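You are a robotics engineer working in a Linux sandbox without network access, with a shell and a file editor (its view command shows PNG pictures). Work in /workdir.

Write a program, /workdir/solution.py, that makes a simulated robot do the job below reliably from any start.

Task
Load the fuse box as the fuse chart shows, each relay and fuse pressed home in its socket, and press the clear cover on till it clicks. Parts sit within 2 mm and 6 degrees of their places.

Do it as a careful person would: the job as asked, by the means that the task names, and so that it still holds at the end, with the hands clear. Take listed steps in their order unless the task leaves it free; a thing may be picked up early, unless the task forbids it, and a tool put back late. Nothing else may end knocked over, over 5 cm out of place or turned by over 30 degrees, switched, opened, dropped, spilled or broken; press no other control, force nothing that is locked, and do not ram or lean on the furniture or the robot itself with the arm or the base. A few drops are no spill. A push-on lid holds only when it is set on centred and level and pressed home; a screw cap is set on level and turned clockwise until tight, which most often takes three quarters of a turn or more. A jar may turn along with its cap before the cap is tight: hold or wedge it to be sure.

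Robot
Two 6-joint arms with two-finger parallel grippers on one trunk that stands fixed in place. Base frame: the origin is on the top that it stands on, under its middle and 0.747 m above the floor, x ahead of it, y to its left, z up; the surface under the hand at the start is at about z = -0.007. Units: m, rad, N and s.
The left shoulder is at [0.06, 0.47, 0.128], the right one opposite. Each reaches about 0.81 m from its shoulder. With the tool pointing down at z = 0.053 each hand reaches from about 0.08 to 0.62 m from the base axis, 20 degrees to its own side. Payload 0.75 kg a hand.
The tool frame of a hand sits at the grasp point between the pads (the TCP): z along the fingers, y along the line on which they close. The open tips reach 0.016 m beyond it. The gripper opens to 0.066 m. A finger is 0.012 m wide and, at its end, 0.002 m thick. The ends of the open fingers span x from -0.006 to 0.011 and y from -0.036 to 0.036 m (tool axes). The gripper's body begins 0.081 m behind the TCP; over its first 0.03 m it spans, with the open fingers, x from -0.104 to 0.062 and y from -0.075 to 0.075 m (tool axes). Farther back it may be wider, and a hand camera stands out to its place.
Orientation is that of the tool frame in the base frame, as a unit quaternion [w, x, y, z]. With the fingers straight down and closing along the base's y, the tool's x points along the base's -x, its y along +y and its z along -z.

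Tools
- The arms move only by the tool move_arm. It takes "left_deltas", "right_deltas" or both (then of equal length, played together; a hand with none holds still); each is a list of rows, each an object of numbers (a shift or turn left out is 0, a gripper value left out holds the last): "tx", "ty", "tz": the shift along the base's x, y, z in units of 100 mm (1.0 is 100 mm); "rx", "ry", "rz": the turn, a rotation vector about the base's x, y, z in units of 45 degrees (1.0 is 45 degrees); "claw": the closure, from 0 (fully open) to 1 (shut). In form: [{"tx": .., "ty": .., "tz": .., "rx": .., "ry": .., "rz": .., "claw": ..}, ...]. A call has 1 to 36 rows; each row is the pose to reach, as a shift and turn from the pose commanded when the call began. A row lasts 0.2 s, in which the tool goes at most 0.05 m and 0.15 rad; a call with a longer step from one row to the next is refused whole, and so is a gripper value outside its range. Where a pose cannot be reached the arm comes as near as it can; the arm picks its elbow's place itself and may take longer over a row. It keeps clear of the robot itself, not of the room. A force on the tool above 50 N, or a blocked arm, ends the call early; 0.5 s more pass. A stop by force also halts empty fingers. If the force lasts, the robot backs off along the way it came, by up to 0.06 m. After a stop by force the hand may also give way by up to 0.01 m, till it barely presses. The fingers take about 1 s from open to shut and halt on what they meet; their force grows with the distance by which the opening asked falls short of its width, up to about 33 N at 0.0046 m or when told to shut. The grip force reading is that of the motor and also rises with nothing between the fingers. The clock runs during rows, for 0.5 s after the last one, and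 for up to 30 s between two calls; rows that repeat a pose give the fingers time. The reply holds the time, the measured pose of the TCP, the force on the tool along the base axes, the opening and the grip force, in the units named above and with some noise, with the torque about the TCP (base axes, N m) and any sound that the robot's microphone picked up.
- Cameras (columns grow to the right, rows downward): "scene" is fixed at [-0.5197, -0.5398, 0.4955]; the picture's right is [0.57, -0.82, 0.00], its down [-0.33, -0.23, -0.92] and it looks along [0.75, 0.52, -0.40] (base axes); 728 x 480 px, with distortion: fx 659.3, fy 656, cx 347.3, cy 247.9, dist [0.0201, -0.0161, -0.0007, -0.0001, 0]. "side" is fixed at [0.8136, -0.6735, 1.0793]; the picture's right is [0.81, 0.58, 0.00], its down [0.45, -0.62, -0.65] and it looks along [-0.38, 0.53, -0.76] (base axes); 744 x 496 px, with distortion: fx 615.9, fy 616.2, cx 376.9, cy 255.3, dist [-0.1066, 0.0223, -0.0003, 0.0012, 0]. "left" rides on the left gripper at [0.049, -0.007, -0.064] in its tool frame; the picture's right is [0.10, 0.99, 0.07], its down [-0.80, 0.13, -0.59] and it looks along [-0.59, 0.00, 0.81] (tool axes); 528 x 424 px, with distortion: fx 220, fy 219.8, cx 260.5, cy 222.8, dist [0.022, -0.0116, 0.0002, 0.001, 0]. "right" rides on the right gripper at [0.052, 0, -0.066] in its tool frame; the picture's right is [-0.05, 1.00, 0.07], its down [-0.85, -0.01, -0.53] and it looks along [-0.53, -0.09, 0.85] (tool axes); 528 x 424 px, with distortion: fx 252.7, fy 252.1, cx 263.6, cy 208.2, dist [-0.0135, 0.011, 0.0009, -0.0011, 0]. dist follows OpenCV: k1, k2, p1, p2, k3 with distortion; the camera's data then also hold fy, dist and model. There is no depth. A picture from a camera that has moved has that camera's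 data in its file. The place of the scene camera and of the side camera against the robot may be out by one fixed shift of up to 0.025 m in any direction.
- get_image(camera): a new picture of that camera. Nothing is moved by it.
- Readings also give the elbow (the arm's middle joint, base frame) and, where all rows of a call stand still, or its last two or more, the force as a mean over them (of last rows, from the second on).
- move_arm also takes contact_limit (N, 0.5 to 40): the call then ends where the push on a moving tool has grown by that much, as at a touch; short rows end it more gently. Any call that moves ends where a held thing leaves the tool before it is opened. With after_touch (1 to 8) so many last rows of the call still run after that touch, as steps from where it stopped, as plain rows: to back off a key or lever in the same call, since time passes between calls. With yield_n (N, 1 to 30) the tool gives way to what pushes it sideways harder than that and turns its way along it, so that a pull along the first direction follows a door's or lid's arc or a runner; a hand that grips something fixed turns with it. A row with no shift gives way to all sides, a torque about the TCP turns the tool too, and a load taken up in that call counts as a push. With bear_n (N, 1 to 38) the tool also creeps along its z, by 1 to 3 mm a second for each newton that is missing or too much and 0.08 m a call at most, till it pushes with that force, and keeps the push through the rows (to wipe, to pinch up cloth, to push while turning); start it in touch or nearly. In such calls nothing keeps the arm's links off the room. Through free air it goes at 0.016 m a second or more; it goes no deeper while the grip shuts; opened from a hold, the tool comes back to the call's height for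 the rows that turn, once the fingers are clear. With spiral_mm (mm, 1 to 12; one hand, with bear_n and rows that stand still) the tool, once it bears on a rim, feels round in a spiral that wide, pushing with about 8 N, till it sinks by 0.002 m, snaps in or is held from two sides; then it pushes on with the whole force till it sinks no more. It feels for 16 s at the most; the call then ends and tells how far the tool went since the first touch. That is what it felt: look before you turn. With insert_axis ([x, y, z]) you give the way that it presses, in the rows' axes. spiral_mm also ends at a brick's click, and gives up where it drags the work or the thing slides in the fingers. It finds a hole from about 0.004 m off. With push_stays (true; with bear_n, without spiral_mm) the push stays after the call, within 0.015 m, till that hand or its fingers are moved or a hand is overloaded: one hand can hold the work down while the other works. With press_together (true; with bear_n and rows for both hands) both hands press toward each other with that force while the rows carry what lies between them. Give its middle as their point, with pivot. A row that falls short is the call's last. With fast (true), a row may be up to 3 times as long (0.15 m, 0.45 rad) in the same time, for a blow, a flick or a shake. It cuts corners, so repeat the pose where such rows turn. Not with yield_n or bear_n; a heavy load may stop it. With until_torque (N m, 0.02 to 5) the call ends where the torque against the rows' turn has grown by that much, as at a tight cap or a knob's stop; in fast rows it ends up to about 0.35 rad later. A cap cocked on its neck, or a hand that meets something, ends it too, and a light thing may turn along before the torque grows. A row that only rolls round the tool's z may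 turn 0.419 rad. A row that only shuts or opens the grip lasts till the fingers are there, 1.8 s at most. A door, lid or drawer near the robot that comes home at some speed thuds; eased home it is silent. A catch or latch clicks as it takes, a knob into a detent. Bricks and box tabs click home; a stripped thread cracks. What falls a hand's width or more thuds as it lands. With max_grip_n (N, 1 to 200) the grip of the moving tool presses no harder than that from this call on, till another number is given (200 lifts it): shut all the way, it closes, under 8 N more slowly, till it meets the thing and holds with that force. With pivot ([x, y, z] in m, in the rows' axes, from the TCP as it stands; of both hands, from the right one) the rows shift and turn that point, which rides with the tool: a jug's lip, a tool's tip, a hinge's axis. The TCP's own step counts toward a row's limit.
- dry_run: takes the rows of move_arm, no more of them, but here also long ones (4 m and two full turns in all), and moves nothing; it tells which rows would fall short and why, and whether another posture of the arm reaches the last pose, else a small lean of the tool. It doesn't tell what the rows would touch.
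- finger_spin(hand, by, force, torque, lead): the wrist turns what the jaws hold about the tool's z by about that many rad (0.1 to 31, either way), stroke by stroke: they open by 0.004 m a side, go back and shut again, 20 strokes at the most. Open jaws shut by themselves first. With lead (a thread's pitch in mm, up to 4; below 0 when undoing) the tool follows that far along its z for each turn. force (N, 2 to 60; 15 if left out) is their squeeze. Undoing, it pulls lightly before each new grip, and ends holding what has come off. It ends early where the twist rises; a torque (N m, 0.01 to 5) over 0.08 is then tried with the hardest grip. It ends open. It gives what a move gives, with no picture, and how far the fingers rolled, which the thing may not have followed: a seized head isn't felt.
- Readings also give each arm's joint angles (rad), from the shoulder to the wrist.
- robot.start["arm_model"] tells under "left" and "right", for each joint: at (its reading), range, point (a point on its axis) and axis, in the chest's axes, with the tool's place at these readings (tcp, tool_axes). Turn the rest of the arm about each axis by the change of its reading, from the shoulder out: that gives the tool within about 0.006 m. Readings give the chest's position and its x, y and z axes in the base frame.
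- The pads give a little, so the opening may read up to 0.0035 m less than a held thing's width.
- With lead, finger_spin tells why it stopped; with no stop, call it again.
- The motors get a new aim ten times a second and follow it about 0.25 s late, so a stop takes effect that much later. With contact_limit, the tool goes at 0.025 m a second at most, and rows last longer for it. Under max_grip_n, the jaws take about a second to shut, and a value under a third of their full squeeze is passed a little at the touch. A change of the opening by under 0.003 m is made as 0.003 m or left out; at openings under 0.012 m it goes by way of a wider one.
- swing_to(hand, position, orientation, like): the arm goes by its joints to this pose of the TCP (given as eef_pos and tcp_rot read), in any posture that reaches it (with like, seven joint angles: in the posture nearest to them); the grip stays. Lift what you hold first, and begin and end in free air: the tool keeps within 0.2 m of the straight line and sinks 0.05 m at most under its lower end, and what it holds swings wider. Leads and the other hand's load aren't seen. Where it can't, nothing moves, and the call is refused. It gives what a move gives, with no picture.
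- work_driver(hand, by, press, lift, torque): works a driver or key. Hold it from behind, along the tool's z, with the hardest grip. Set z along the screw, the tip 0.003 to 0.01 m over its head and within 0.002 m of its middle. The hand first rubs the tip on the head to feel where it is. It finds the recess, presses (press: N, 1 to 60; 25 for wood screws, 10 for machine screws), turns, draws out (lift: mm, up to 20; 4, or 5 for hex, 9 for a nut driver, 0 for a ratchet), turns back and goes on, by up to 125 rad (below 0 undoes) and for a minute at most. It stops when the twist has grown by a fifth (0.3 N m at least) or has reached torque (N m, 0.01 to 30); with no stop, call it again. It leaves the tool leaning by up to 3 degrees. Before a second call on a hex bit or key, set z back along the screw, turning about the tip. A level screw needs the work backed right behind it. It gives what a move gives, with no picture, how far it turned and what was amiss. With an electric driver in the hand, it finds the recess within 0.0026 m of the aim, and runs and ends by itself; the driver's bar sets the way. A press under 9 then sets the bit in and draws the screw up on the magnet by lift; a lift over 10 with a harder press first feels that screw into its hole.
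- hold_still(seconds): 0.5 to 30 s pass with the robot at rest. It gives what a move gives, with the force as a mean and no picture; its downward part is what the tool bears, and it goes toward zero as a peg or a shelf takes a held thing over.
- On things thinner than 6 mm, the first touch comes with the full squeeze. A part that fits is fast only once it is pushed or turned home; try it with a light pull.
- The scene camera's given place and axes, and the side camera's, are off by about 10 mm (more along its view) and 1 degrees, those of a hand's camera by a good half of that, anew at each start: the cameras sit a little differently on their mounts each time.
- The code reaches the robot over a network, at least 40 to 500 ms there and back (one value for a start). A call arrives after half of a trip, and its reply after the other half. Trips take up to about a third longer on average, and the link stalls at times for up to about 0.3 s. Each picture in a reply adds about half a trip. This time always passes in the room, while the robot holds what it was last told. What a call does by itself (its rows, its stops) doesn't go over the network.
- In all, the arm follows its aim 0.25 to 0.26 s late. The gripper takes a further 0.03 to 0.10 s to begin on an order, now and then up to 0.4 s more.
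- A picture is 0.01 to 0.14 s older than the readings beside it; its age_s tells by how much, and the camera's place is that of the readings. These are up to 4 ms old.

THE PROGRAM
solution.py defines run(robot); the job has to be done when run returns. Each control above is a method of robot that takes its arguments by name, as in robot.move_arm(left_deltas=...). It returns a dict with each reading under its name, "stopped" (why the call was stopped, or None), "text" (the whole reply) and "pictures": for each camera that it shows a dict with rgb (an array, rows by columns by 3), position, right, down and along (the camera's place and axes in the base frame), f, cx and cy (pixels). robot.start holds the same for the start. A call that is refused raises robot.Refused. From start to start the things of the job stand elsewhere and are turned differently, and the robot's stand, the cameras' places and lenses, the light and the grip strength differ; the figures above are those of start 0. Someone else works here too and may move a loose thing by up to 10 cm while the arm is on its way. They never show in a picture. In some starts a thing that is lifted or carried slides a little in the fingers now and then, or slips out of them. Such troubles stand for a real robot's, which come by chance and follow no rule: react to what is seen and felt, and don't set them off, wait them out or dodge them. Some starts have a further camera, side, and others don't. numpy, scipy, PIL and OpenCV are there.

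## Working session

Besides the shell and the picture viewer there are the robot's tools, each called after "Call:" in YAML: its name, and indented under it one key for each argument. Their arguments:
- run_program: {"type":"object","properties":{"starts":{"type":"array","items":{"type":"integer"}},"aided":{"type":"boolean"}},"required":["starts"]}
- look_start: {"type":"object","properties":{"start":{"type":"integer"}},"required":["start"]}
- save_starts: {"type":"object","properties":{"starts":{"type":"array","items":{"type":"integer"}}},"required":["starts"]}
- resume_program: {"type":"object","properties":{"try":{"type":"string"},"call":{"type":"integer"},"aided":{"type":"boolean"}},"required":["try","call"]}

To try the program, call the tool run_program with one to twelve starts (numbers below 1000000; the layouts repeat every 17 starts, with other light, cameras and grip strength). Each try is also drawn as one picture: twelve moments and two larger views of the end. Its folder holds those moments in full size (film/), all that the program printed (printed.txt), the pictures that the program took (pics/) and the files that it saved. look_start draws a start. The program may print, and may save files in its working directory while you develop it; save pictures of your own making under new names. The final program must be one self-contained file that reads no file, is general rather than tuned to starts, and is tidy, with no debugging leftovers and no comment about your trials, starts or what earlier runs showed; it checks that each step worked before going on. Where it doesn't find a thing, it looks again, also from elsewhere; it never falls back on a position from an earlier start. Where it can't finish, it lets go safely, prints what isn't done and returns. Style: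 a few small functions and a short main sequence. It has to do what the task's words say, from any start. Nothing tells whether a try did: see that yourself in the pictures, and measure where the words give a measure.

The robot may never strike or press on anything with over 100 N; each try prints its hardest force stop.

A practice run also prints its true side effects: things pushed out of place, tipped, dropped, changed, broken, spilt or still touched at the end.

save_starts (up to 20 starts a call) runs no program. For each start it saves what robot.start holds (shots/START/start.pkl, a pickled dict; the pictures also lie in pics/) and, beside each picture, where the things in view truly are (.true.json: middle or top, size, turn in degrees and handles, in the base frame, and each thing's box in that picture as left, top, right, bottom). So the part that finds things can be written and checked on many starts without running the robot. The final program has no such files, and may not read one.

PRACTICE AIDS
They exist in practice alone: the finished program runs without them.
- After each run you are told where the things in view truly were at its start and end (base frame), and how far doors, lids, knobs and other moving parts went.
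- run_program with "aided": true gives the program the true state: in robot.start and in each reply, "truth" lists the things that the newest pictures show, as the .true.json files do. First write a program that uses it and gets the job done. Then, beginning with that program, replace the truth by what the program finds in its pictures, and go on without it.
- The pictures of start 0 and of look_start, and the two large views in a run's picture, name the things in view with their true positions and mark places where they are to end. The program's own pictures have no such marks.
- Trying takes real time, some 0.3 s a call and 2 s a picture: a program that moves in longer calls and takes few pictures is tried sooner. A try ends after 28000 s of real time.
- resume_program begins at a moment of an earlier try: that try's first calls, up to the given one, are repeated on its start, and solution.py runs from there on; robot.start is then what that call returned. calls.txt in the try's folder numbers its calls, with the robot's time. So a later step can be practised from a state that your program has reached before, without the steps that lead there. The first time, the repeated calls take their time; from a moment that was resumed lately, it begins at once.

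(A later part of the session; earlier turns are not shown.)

View /workdir/v/p.png

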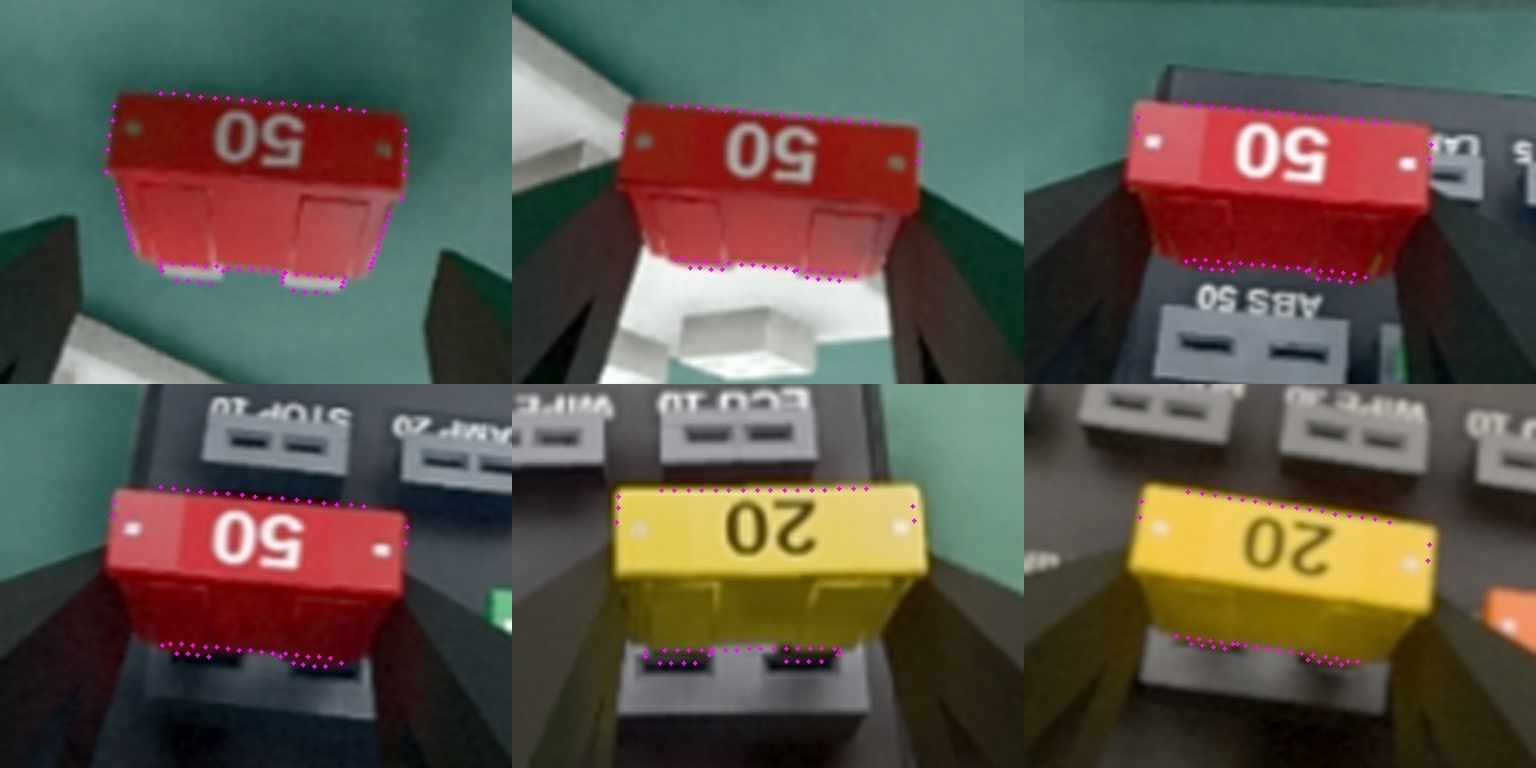

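```bash
cd /workdir && ls && wc -l src/*.py && cat build.sh && cat src/a_geometry.py src/b_arm.py
```

```text
__pycache__
b2.pkl
b8.pkl
ba0.pkl
ba1.pkl
ba7.pkl
boxba.py
build.sh
cal0.py
cal1.py
cd.py
cd2.py
core.py
dev.py
dims.py
ed.py
ex.py
fing0.py
kin.py
lag.py
lg.sh
lib0.py
log.txt
mk.py
pic.py
pics
prep.py
pv.py
rec.py
runs
shots
sm.py
solution.py
src
start0
sv.py
t.py
tc.py
tp.py
v
vis0.py
  111 src/a_geometry.py
  176 src/b_arm.py
  158 src/c_box.py
  119 src/d_room.py
  215 src/e_parts.py
  218 src/f_bench.py
  122 src/g_plan.py
  300 src/h_do.py
 1419 total
#!/bin/bash
cd /workdir; cat src/[a-y]_*.py > core.py
"""Loads the fuse box as its chart shows and presses the cover on.

Lengths are in metres and angles in radians; a pose is a 4 x 4 matrix in the base frame.
"""
from collections import namedtuple
from contextlib import suppress
from functools import lru_cache
from itertools import product

import cv2
import numpy as np
from numpy.linalg import inv, norm
from scipy import ndimage
from scipy.optimize import least_squares, linear_sum_assignment
from scipy.spatial.transform import Rotation

MM = 0.001
X, Y, Z = np.eye(3)


class Trouble(Exception):
    """A step did not work out."""


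# ---------------------------------------------------------------- geometry

def pose(place=(0, 0, 0), turn=(0, 0, 0)):
    """The pose at a place, turned by a rotation vector."""
    T = np.eye(4)
    T[:3, :3] = cv2.Rodrigues(np.array(turn, float))[0]
    T[:3, 3] = place
    return T


def spin(axis, angle):
    return pose(turn=axis * angle)


def turn_of(T):
    return Rotation.from_matrix(T[:3, :3]).as_rotvec()


def carry(T, points):
    return points @ T[:3, :3].T + T[:3, 3]


def nudged(T, step):
    """The pose shifted by step[:3] and turned in place by step[3:]."""
    return pose(T[:3, 3] + step[:3], step[3:6]) @ pose(-T[:3, 3]) @ T


def unit(v):
    return v / (norm(v, axis=-1, keepdims=True) + 1e-12)


def heading(v):
    return np.arctan2(v[1], v[0])


def lattice(low, high, step):
    """Points that fill a block, its faces included."""
    axes = [np.linspace(a, b, int(np.ceil(abs(b - a) / step)) + 1) for a, b in zip(low, high)]
    return np.array(list(product(*axes)))


# ---------------------------------------------------------------- the arm's build

UPPER_ARM, BEND = np.hypot(0.05955, 0.3), np.arctan2(0.05955, 0.3)
FOREARM, HAND = 0.3, 0.1998
JOINT_LOW = np.array([-3.05, -1.81, 0.42, -3.05, 0.2, -3.05])
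JOINT_HIGH = np.array([3.05, 1.22, 3.1, 3.05, 2.19, 3.05])
DOWN = spin(Y, np.pi)
OPEN = 0.0661


def shoulder(side):
    return np.array([0.06, 0.47 * side, 0.1282])


def links(side, q):
    """The frames of the six joints and of the tool; side is 1 on the left and -1 on the right."""
    steps = [pose(shoulder(side), Z * q[0]), spin(Y, q[1] + BEND),
             pose(Z * UPPER_ARM, Y * (q[2] - BEND - np.pi / 2)), pose(X * FOREARM, X * q[3]),
             spin(Y, q[4]), spin(X, q[5]), pose(X * HAND, Y * np.pi / 2)]
    for i in range(1, 7):
        steps[i] = steps[i - 1] @ steps[i]
    return steps


def joints_for(side, T):
    """The joint angles for a tool pose, or NaN where it is too far."""
    wrist = T[:3, 3] - HAND * T[:3, 2] - shoulder(side)
    d = norm(wrist)
    if not 0.05 < d < UPPER_ARM + FOREARM:
        return np.full(6, np.nan)
    lift = np.arccos(wrist[2] / d) - BEND - np.arccos((UPPER_ARM**2 + d**2 - FOREARM**2) / (2 * UPPER_ARM * d))
    elbow = BEND + np.arccos((d**2 - UPPER_ARM**2 - FOREARM**2) / (2 * UPPER_ARM * FOREARM))
    M = spin(Y, np.pi / 2 - lift - elbow) @ spin(Z, -heading(wrist)) @ T @ spin(Y, -np.pi / 2)
    return np.array([heading(wrist), lift, elbow, np.arctan2(M[1, 0], -M[2, 0]),
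                     np.arccos(np.clip(M[0, 0], -1, 1)), np.arctan2(M[0, 1], M[0, 2])])


def jacobian(side, q, point=(0, 0, 0)):
    """How a point of the tool shifts (three rows) and turns (three rows) with each joint."""
    frames = links(side, q)
    at = carry(frames[6], np.array(point))
    axes = [F[:3, k] for F, k in zip(frames, (2, 1, 1, 0, 1, 0))]
    return np.array([np.r_[np.cross(a, at - F[:3, 3]), a] for a, F in zip(axes, frames)]).T


def log(*what): print(*[w.round(1) if isinstance(w, np.ndarray) else round(w, 2) if isinstance(w, float) else w for w in what], file=open('log.txt', 'a'))  # DEV
# ---------------------------------------------------------------- moving an arm

SAG = np.array([0, 0.038, 0.033, 0.1, 0.03, 0])
DRAG = np.array([0.005, 0.012, 0.007, 0.004, 0.003, 0.006])
STIFFNESS = np.array([150, 330, 260, 60, 70, 10])


def between(side, a, b, pace=1.0):
    """Rows from one set of joint angles to another, at a share of the full speed."""
    poses = [links(side, q)[6] for q in np.linspace(a, b, 9)]
    steps = [inv(S) @ T for S, T in zip(poses, poses[1:])]
    rows = max(max(norm(S[:3, 3]) / 0.047, norm(turn_of(S)) / 0.142) * 8 for S in steps)
    return list(np.linspace(a, b, int(max(rows, abs(b - a).max() / 0.2) / pace) + 2)[1:])


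class Arm:
    """One arm: what it was told, what it reads, what it holds, and how its readings and camera are off."""

    def __init__(self, robot, name):
        self.robot, self.name, self.reply = robot, name, robot.start
        self.side = 1 if name == "left" else -1
        self.told, self.load, self.held, self.heard = self.read(), None, None, ""
        self.stated_mount = inv(self.read_pose()) @ camera_pose(robot.start["pictures"][name])
        self.mount, self.offsets, self.shift = self.stated_mount, np.zeros(6), np.zeros(3)
        self.gain, self.table = np.ones(3), None

    def reading(self, what):
        return np.array(self.reply[f"{self.name}_{what}"])

    def width(self):
        return float(self.reading("gripper_width"))

    def read_pose(self):
        return pose(self.reading("eef_pos"), Rotation.from_quat(np.roll(self.reading("tcp_rot"), -1)).as_rotvec())

    def read(self):
        return joints_for(self.side, self.read_pose())

    def place(self, q=None):
        """The true pose of the tool at these joint readings, or now."""
        return pose(self.shift) @ links(self.side, (self.read() if q is None else q) + self.offsets)[6]

    def solve(self, T):
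        """The joint readings at which the tool truly has this pose."""
        return joints_for(self.side, pose(-self.shift) @ T) - self.offsets

    def reaches(self, T, spare=0.06):
        q = self.solve(T)
        return np.all((JOINT_LOW + spare < q) & (q < JOINT_HIGH - spare))

    def sag(self, q):
        return SAG * jacobian(self.side, q, -0.1 * Z)[2]

    def reset(self):
        """Tells the arm outright to stay where it is, so that later rows start from a known command."""
        self.told = self.read() + self.sag(self.read())
        T = links(self.side, self.told)[6]
        with suppress(self.robot.Refused):
            self.reply = self.robot.swing_to(
                hand=self.name, position=T[:3, 3].tolist(), like=self.reading("joint angles").tolist(),
                orientation=np.roll(Rotation.from_matrix(T[:3, :3]).as_quat(), 1).tolist())

    def rows(self, path, width=None):
        start = links(self.side, self.told)[6]
        claw = {} if width is None else {"claw": float(np.clip(1 - width / OPEN, 0, 1))}
        poses = [links(self.side, q)[6] for q in path]
        deltas = [np.r_[(T - start)[:3, 3] * 10, turn_of(T @ inv(start)) * 4 / np.pi].tolist() for T in poses]
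        return {f"{self.name}_deltas": [dict(zip(("tx", "ty", "tz", "rx", "ry", "rz"), d)) | claw for d in deltas]}

    def play(self, goals, pace=1.0, width=None):
        """Commands the joints through these angles."""
        path = [q for a, b in zip([self.told, *goals], goals) for q in between(self.side, a, b, pace)]
        while path:
            now, path = path[:36], path[36:]
            self.reply = self.robot.move_arm(**self.rows(now, width))
            self.told, self.heard = now[-1], self.heard + str(self.reply.get("heard", ""))
            if self.reply["stopped"] or "out of reach" in self.reply["text"]:
                log('  STOP', self.reply["stopped"], [l for l in self.reply['text'].split('\n') if 'reach' in l])  # DEV
                why = self.reply["stopped"] or norm((self.place() - self.place(self.told))[:3, 3]) > 0.025 and "out of reach"
                self.reset()
                if why:
                    raise Trouble(f"the {self.name} arm stopped: {why}")

    def glide(self, T, pace=0.3, push=0):
        """Goes straight to a nearby pose, past the joints' sag and friction, and then bears down by so many newtons."""
        now, start = self.read(), self.place()
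        step = np.r_[(T - start)[:3, 3], turn_of(T @ inv(start))]
        poses = [nudged(start, step * t) for t in np.linspace(0.1, 1, int(norm(step[:3]) / 0.013) + 2)]
        if not all(self.reaches(P, -0.05) for P in poses):
            raise Trouble(f"the {self.name} arm does not reach there")
        path = [self.solve(P) for P in poses]
        way = np.tanh((path[-1] - now) / 0.001)
        lag = np.clip(self.told - now - self.sag(now), -2 * DRAG, 2 * DRAG)
        goals = [q + self.sag(q) + lag + way * np.maximum(DRAG - lag * np.sign(way), 0) for q in path]
        self.play(goals + [goals[-1] - push * jacobian(self.side, path[-1], 0.012 * Z)[2] / STIFFNESS], pace)

    def hone(self, T, within=(0.7, 0.7, 1.5)):
        """Goes to a nearby pose and corrects until it is met within so many millimetres."""
        points = np.zeros((1, 3)) if self.load is None else carry(self.held, self.load.corners[0])
        for _ in range(4):
            if norm(carry(self.place() - T, points) / within, axis=1).mean() > MM:
                self.glide(T)
                log('    hone', _, (self.place() - T)[:3, 3] * 1e3)  # DEV

    def grip(self, width):
        self.play([self.told], width=width)

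    def clicked(self):
        return "snap" in self.heard or "click" in self.heard

    def look(self):
        return View(self, self.robot.get_image(camera=self.name)["pictures"][self.name])


# ---------------------------------------------------------------- pictures

def camera_pose(picture):
    axes = np.column_stack([picture["right"], picture["down"], picture["along"]])
    return pose(picture["position"], Rotation.from_matrix(axes).as_rotvec())


class View:
    """A hand camera's picture, freed of distortion, and the joint readings it was taken at."""

    def __init__(self, arm, picture):
        self.arm, self.width, self.labels = arm, arm.width(), None
        self.q = joints_for(arm.side, camera_pose(picture) @ inv(arm.stated_mount))
        self.K = np.array([[picture["f"], 0, picture["cx"]], [0, picture.get("fy", picture["f"]), picture["cy"]], Z])
        self.size = picture["rgb"].shape[1::-1]
        maps = cv2.initUndistortRectifyMap(self.K, np.array(picture.get("dist", np.zeros(5))), None, self.K,
                                           self.size, cv2.CV_32F)
        self.rgb = cv2.remap(picture["rgb"], *maps, cv2.INTER_LANCZOS4, borderMode=cv2.BORDER_REPLICATE)
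        self.locate()

    def locate(self):
        self.T = self.arm.place(self.q) @ self.arm.mount
        return self

    def pixels(self, points, T=None):
        """Where points show in the picture; those behind the camera land far outside."""
        T = self.T if T is None else T
        p = (points - T[:3, 3]) @ T[:3, :3]
        return p[..., :2] / np.maximum(p[..., 2:], 1e-4) * self.K[[0, 1], [0, 1]] + self.K[:2, 2]

    def inside(self, uv, margin=2):
        return np.all((uv > margin) & (uv < np.array(self.size) - 1 - margin), -1)

    def rays(self, uv):
        return unit(np.insert(np.array(uv, float), 2, 1, -1) @ inv(self.K).T @ self.T[:3, :3].T)

    def on_level(self, uv, z):
        rays = self.rays(uv)
        return self.T[:3, 3] + rays * (z - self.T[2, 3]) / np.minimum(rays[..., 2:], -1e-3)


def sample(image, uv, how=cv2.INTER_LINEAR):
    """The picture's values at a table of pixel places."""
    return cv2.remap(image, np.clip(uv, -99, 9999).astype(np.float32), None, how)


def edges_near(view, image, points, along, outward, reach):
    """For points on a thing's edges: where the picture falls off outward, the edge normals, and the contrast."""
    uv = view.pixels(points)
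    normal = unit((view.pixels(points + along * 1e-4) - uv)[:, ::-1] * [1, -1])
    normal *= np.sign(((view.pixels(points + outward * 1e-4) - uv) * normal).sum(1))[:, None]
    steps = np.arange(-reach - 1, reach + 1.01, 0.5)
    profile = sample(image, uv[:, None] + steps[:, None] * normal[:, None], cv2.INTER_CUBIC)
    fall = profile[:, :-2] - profile[:, 2:]
    if fall.ndim == 3:
        fall = norm(fall, axis=2)
    k = (fall[:, 1:-1] * np.exp(-0.5 * (steps[2:-2] / reach)**2)).argmax(1) + 1
    a, b, c = (fall[np.arange(len(k)), k + i] for i in (-1, 0, 1))
    found = steps[k + 1] + np.clip(0.25 * (a - c) / np.minimum(a - 2 * b + c, -1e-6), -1, 1)
    return uv + found[:, None] * normal, normal, b * ((b >= a) & (b >= c) & view.inside(uv, reach + 2))
```

```bash
cd /workdir && cat src/c_box.py src/d_room.py
```

```text
# ---------------------------------------------------------------- the box (millimetres, at its nominal size)

# The fuse chart, seen from the yellow label, from left to right and from the back row to the front.
CHART = [[("power", "black"), ("micro", "grey"), ("power", "black"), ("micro", "grey"), ("power", "black")],
         [("large", colour) for colour in ("orange", "yellow", "blue", "green", "red")],
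         [("small", colour) for colour in ("red", "green", "blue", "tan", "yellow", "red")]]
ROWS = [(39, 43.9, 43.5), (39, 0, 43.5), (32, -40, 38)]  # pitch, y and height of each row's sockets
SOCKET_TOP = {"power": (32.35, 26.15), "micro": (27.4, 19.7), "large": (33.4, 13.3), "small": (23.3, 9.5)}
BODY = {"power": (28, 22, 26.8), "micro": (23, 15.5, 26), "large": (29.2, 8.9, 21.5), "small": (19.1, 5.1, 12.5)}
BLADE = {"power": (6.3, 0.8, 11), "micro": (4.8, 0.8, 11), "large": (8.2, 0.8, 12.6), "small": (5.2, 0.65, 6.5)}
BLADE_PLACES = {"power": list(product((-8, 8), (-5.5, 5.5))), "micro": list(product((-6, 6), (-4, 4))),
                "large": [(-8.2, 0), (8.2, 0)], "small": [(-4.65, 0), (4.65, 0)]}
SOCKETS = [(kind, colour, np.array([(i - (len(row) - 1) / 2) * pitch, y, z]))
           for row, (pitch, y, z) in zip(CHART, ROWS) for i, (kind, colour) in enumerate(row)]


def box_patches(sockets):
    """Middle, size and brightness of each socket's top and slots."""
    for kind, _, middle in sockets:
        yield middle, np.array([*SOCKET_TOP[kind], 0]), 1
        for x, y in BLADE_PLACES[kind]:
            yield middle + (x, y, 0), np.array([BLADE[kind][0] + 1.6, 1.8, 0]), -1


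def box_edges(sockets=SOCKETS):
    """Points on the patches' edges, with the way along the edge and the way to its dark side."""
    found = []
    for (middle, size, bright), s in product(box_patches(sockets), (-1, 1)):
        for t in np.linspace(-0.38, 0.38, 7) if bright > 0 else (-0.2, 0, 0.2):
            found.append(((middle + size * (t, s / 2, 0)) * MM, X, Y * s * bright))
        for t in np.linspace(-0.25, 0.25, 4) if bright > 0 else (0,):
            found.append(((middle + size * (s / 2, t, 0)) * MM, Y, X * s * bright))
    return np.transpose(found, (1, 0, 2))


def plan_view(view, image, T, half, step):
    """The picture as laid onto the xy plane of a pose."""
    x, y = np.meshgrid(np.arange(-half[0], half[0]), np.arange(-half[1], half[1]))
    return sample(image, view.pixels(carry(T, np.dstack([x, y, 0 * x]) * step)))


def detail(image):
    return np.float32(image) - cv2.GaussianBlur(np.float32(image), (0, 0), 5)


def match_box(view, guess, half, turns):
    """Looks for the pattern of sockets around a guess; gives the match and where the sockets seem to be."""
    level = guess @ pose(Z * 0.042)
    grey = plan_view(view, cv2.GaussianBlur(view.rgb.min(2), (0, 0), 0.7), level, half, 2 * MM)
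    grey, best = detail(np.sqrt(grey + np.indices(grey.shape)[0] % 2)), (-1, None)
    for turn, size in product(turns, np.arange(0.8, 1.22, 0.04)):
        S = spin(Z, turn)[:3, :3] * [size, size, 0]
        pattern = np.zeros((60, 100), np.uint8)
        for middle, extent, bright in box_patches(SOCKETS):
            if bright > 0:
                corners = (middle + extent * [[-.5, -.5, 0], [.5, -.5, 0], [.5, .5, 0], [-.5, .5, 0]]) @ S.T
                cv2.fillConvexPoly(pattern, np.int32((corners[:, :2] / 2 + (50, 30)) * 16), 255, cv2.LINE_8, 4)
        _, match, _, at = cv2.minMaxLoc(cv2.matchTemplate(grey, detail(pattern), cv2.TM_CCOEFF_NORMED))
        if match > best[0]:
            shift = np.r_[np.add(at, (50, 30)) - half, 0] * 2
            best = match, carry(level, (np.array([s[2] for s in SOCKETS]) @ S.T + shift) * MM)
    return best


def fit_box(view, T, scale=1.0, reaches=(6, 4, 3, 2, 2)):
    """Lays the box's edges onto the picture; gives its pose and the edge points that fit."""
    points, along, outward = box_edges()
    grey = view.rgb.mean(2, dtype=np.float32)
    for reach in reaches:
        R = T[:3, :3].T
        uv, normal, contrast = edges_near(view, grey, carry(T, points * scale), along @ R, outward @ R, reach)
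        seen = contrast > 6
        if seen.sum() < 30:
            return T, points[:0]

        def misses(step):
            return ((view.pixels(carry(nudged(T, step), points[seen] * scale)) - uv[seen]) * normal[seen]).sum(1)
        fit = least_squares(misses, np.zeros(6), loss="cauchy", f_scale=reach / 5, x_scale=[MM] * 3 + [0.01] * 3,
                            max_nfev=15)
        T = nudged(T, fit.x)
    return T, points[seen][abs(fit.fun) < 0.6]


def sight_box(view, guess, half=(80, 60), turns=np.radians([-8, -4, 0, 4, 8])):
    """Finds the box in one picture, taking it to be of nominal size."""
    middles = np.array([s[2] for s in SOCKETS]) * MM
    uv = view.pixels(match_box(view, guess, half, turns)[1])
    step = least_squares(lambda s: np.r_[np.ravel(view.pixels(carry(nudged(guess, s), middles)) - uv), s[3:5] * 300],
                         np.zeros(6), loss="soft_l1").x
    return fit_box(view, nudged(guess, step))


def search_box(view):
    """Finds the box anywhere in front of the robot, turned any way."""
    guesses = [pose((0.3, 0, 0), Z * a) for a in np.radians(np.arange(0, 360, 5))]
    matches = sorted(((*match_box(view, G, (130, 130), [0]), G) for G in guesses), key=lambda m: -m[0])
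    fits = [sight_box(view, pose(middles.mean(0) * (1, 1, 0), turn_of(G))) for _, middles, G in matches[:6]]
    return max(fits, key=lambda fit: len(fit[1]))


def calibrate(arms, views, guess):
    """Finds the joint offsets, arm places and camera mounts that make all pictures of the box agree.

    Gives the box's pose and its size against the nominal one.
    """
    sightings = [(view, *sight_box(view, guess)) for view in views]
    marks = [(view, points[::12], view.pixels(carry(T, points[::12]))) for view, T, points in sightings if len(points) > 330]
    spread = np.r_[1, 1, 1, 1, 0.05, np.tile([0.04] * 5 + [0.003] * 3 + [0.006] * 3 + [0.03] * 3, 2)]

    def misses(x):
        for arm, e in zip(arms, x[5:].reshape(2, -1)):
            arm.offsets, arm.shift, arm.mount = np.r_[e[:5], 0], e[5:8], nudged(arm.stated_mount, e[8:])
        box = nudged(guess, np.r_[x[:3], 0, 0, x[3]])
        return [np.ravel(view.locate().pixels(carry(box, points * (1 + x[4]))) - uv) for view, points, uv in marks]

    x = np.zeros(len(spread))
    for limit in (2, 0.7, 0.7):
        if min(sum(view.arm is arm for view, _, _ in marks) for arm in arms) < 6:
            raise Trouble("the box was not seen well enough")
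        x = least_squares(lambda x: np.concatenate(misses(x) + [x / spread / 2]), x,
                          x_scale=np.minimum(spread, 0.03), loss="soft_l1", f_scale=limit).x
        marks = [mark for mark, miss in zip(marks, misses(x)) if np.sqrt(np.mean(miss**2)) < limit]
    print('calibration rms', np.concatenate(misses(x)).std().round(2), len(marks))  # DEV
    return nudged(guess, np.r_[x[:3], 0, 0, x[3]]), 1 + x[4]


def finger_point(side, width, up, across, out):
    """A point of a finger: up from its tip, and from 0 to 1 across its pad and out from it."""
    x = -1.5 * MM - 0.18 * up + across * (10 * MM + 0.45 * up)
    return np.array([x, side * (width / 2 + out * (MM + 0.3 * up)), 15.3 * MM - up])


def calibrate_roll(arm, views):
    """Finds the last joint's offset from where the open fingers show in the pictures."""
    view = views[0].locate()
    dark = -np.sqrt(np.percentile([v.rgb.mean(2, dtype=np.float32) for v in views], 85, axis=0)).astype(np.float32)
    places = [(side, OPEN, up, k, k) for side in (-1, 1) for k in (0, 1) for up in np.arange(2, 26) * MM]
    points = np.array([finger_point(*p) for p in places])
    along = unit(np.array([finger_point(s, w, 0, a, o) for s, w, _, a, o in places]) - points)
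    outward = unit(points - np.array([finger_point(s, w, up, 0.5, 0.5) for s, w, up, _, _ in places]))
    tool = arm.place(view.q)

    def contrast(roll):
        inner, outer = sample(dark, view.pixels(carry(tool @ spin(Z, roll), points + outward * [[[-MM]], [[MM]]])))
        return np.mean(inner - outer)

    T = tool @ spin(Z, max(np.arange(-0.25, 0.25, 0.01), key=contrast))
    uv, normal, _ = edges_near(view, dark, carry(T, points), along @ T[:3, :3].T, outward @ T[:3, :3].T, 4)
    x = least_squares(lambda x: np.r_[((view.pixels(carry(T @ pose(x[:3] * MM, Z * x[3]), points)) - uv) * normal).sum(1),
                                      x[:3]], np.zeros(4), loss="soft_l1").x
    roll = turn_of(inv(tool) @ T)[2] + x[3]
    print('roll', x[:3].round(1), np.degrees(roll).round(1))  # DEV
    arm.offsets[5] += roll
    arm.mount = spin(Z, -roll) @ arm.mount
    for view in views:
        view.locate()


# ---------------------------------------------------------------- keeping clear

CELL, CORNER, CELLS = 2 * MM, np.array([-0.2, -0.7]), (550, 700)
GRID = CORNER + np.moveaxis(np.indices(CELLS), 0, 2) * CELL
HAND_POINTS = np.vstack([lattice(*block, 17) for block in (
    ((-25, -75, -100), (25, 75, -75)), ((42, -16, -92), (62, 16, -72)),
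    ((-106, -22, -130), (-25, 22, -100)), ((-33, -33, -235), (33, 33, -100)))]) * MM
FOREARM_POINTS = lattice((-300, -35, -35), (0, 35, 35), 35) * MM


def cell_of(points):
    index = np.clip(np.rint((points[..., :2] - CORNER) / CELL).astype(int), 0, np.subtract(CELLS, 1))
    return index[..., 0], index[..., 1]


@lru_cache
def finger_points(width):
    ups = np.array([0, 3, 6, 10, 15, 22, 30, 42, 56, 72]) * MM
    return np.array([finger_point(*p) for p in product((-1, 1), [width], ups, np.linspace(0, 1, 5), (0, 1))])


def front_points(arm):
    """Points of the fingers and of what they hold."""
    load = [] if arm.load is None else [carry(arm.held, arm.load.corners.reshape(-1, 3)), carry(arm.held, arm.load.edges[0])]
    return np.vstack([finger_points(arm.width()), *load])


def raised(T, height):
    return pose(Z * height) @ T


def slant(bearing, lean):
    """The unit vector that leans from straight up toward a bearing."""
    return np.array([np.cos(bearing) * np.sin(lean), np.sin(bearing) * np.sin(lean), np.cos(lean)])


SLANTS = [Z] + [slant(*np.radians(a)) for a in product(range(0, 360, 20), (10, 20, 30, 40, 50))]


def unseen_heights():
    """What has to be reckoned with before the table has been looked over."""
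    radius = norm(GRID, axis=2)
    return 0.09 + np.clip((radius - 0.57) * 1.8, 0, 0.22) + 0.4 * (radius < 0.04)


class Space:
    """Where an arm may go, given a map of heights."""

    def __init__(self, heights):
        self.maps = {aside: cv2.dilate(np.float32(heights), cv2.getStructuringElement(cv2.MORPH_ELLIPSE, (aside + 1,) * 2))
                     for aside in (0, 2, 4, 10)}

    def gap(self, points, aside=10):
        """The least height of these points over all that is within so many millimetres of them sideways."""
        return (points[..., 2] - self.maps[aside][cell_of(points)]).min()

    def clearance(self, arm, q, front=HAND_POINTS[:1]):
        frames = links(arm.side, q + arm.offsets)
        return self.gap(arm.shift + np.vstack([carry(frames[3], FOREARM_POINTS), carry(frames[6], HAND_POINTS),
                                               carry(frames[6], front)]))

    def admits(self, arm, T, front=HAND_POINTS[:1], gap=0.006):
        return arm.reaches(T) and self.clearance(arm, arm.solve(T), front) > gap

    def above(self, arm, T, front):
        """The nearest pose over this one that is free to travel from, or else the highest that the arm reaches."""
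        poses = [raised(T, z) for z in (0.035, 0.05, 0.07, 0.09, 0.11) if arm.reaches(raised(T, z))] or [T]
        return next((P for P in poses if self.admits(arm, P, front, 0.018)), poses[-1])

    def opens_upward(self, arm, T, front):
        return self.admits(arm, self.above(arm, T, front), front, 0.018)

    def route(self, arm, T, front):
        """Joint angles that lead to a pose by the lowest free way, or None."""
        low = self.clearance(arm, arm.read(), front) < 0.01
        start, goal = arm.solve(self.above(arm, arm.place(), front)) if low else arm.read(), arm.solve(T)
        middle = arm.solve(pose((0.27, 0.27 * arm.side, 0.2)) @ DOWN)
        middle[5] = (start[5] + goal[5]) / 2
        need = np.clip(self.clearance(arm, goal, front), 0.007, 0.02)
        for via, lift in product(([], [middle]), (0, 0.08, 0.17, 0.3, 0.45)):
            up = -lift * np.eye(6)[1]
            stops = [start + up, *via, goal + up, goal] if lift else [*via, goal]
            path = [start] + [q for a, b in zip([start, *stops], stops) for q in between(arm.side, a, b, 0.4)]
            gaps = np.minimum([self.clearance(arm, q, front) for q in path], need)
            if np.all(gaps > np.maximum.accumulate(gaps) - 0.003):
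                return [start] * int(low) + stops

    def travel(self, arm, T, width=None):
        stops = self.route(arm, T, np.vstack([front_points(arm), finger_points(width or 0)]))
        if stops is None:
            raise Trouble(f"no free way for the {arm.name} arm")
        goals = [q + arm.sag(q) + DRAG * np.tanh((q - last) / 0.003) for last, q in zip([arm.read(), *stops], stops)]
        arm.play(goals + goals[-1:], width=width)

    def allows(self, arm, *poses):
        """Whether there is a way through these poses on which the arm also keeps clear of its own base."""
        stops = self.route(arm, poses[0], front_points(arm))
        if stops is None or norm((carry(poses[-1], HAND_POINTS) - shoulder(arm.side))[:, :2], axis=1).min() > 0.18:
            return stops is not None
        nearer = pose(0.008 * unit(shoulder(arm.side) * (1, 1, -1) - poses[-1][:3, 3])) @ poses[-1]
        stops += [arm.solve(T) for T in (*poses[1:], nearer)]
        path = [q for a, b in zip([arm.told, *stops], stops) for q in between(arm.side, a, b, 3)]
        text = arm.robot.dry_run(**arm.rows(path[:36]))["text"]
        if "fall short" in text: log('dry', len(path), text[:150])  # DEV
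        return "fall short" not in text

    def look(self, arm, target, distance, wish=Z, roll=0, ways=SLANTS):
        """A picture of a target, as nearly from the wished way and with the wished wrist roll as can be."""
        options = sorted(product(ways, (0, -0.6, 0.6, -1.2, 1.2, -2, 2), (1, 1.25, 1.5)),
                         key=lambda o: norm(o[0] - wish) + 0.3 * abs(o[1]) + o[2])
        for way, more, farther in options:
            T = (pose(target + way * distance * farther, unit(np.cross(Z, way)) * np.arccos(way[2]))
                 @ spin(Z, heading(target - shoulder(arm.side)) + roll + more) @ DOWN @ spin(Y, 0.19) @ pose(-arm.mount[:3, 3]))
            if self.admits(arm, T, finger_points(OPEN), 0.022) and self.allows(arm, T):
                self.travel(arm, T, OPEN)
                return arm.look()
        raise Trouble("no free place to look from")
```

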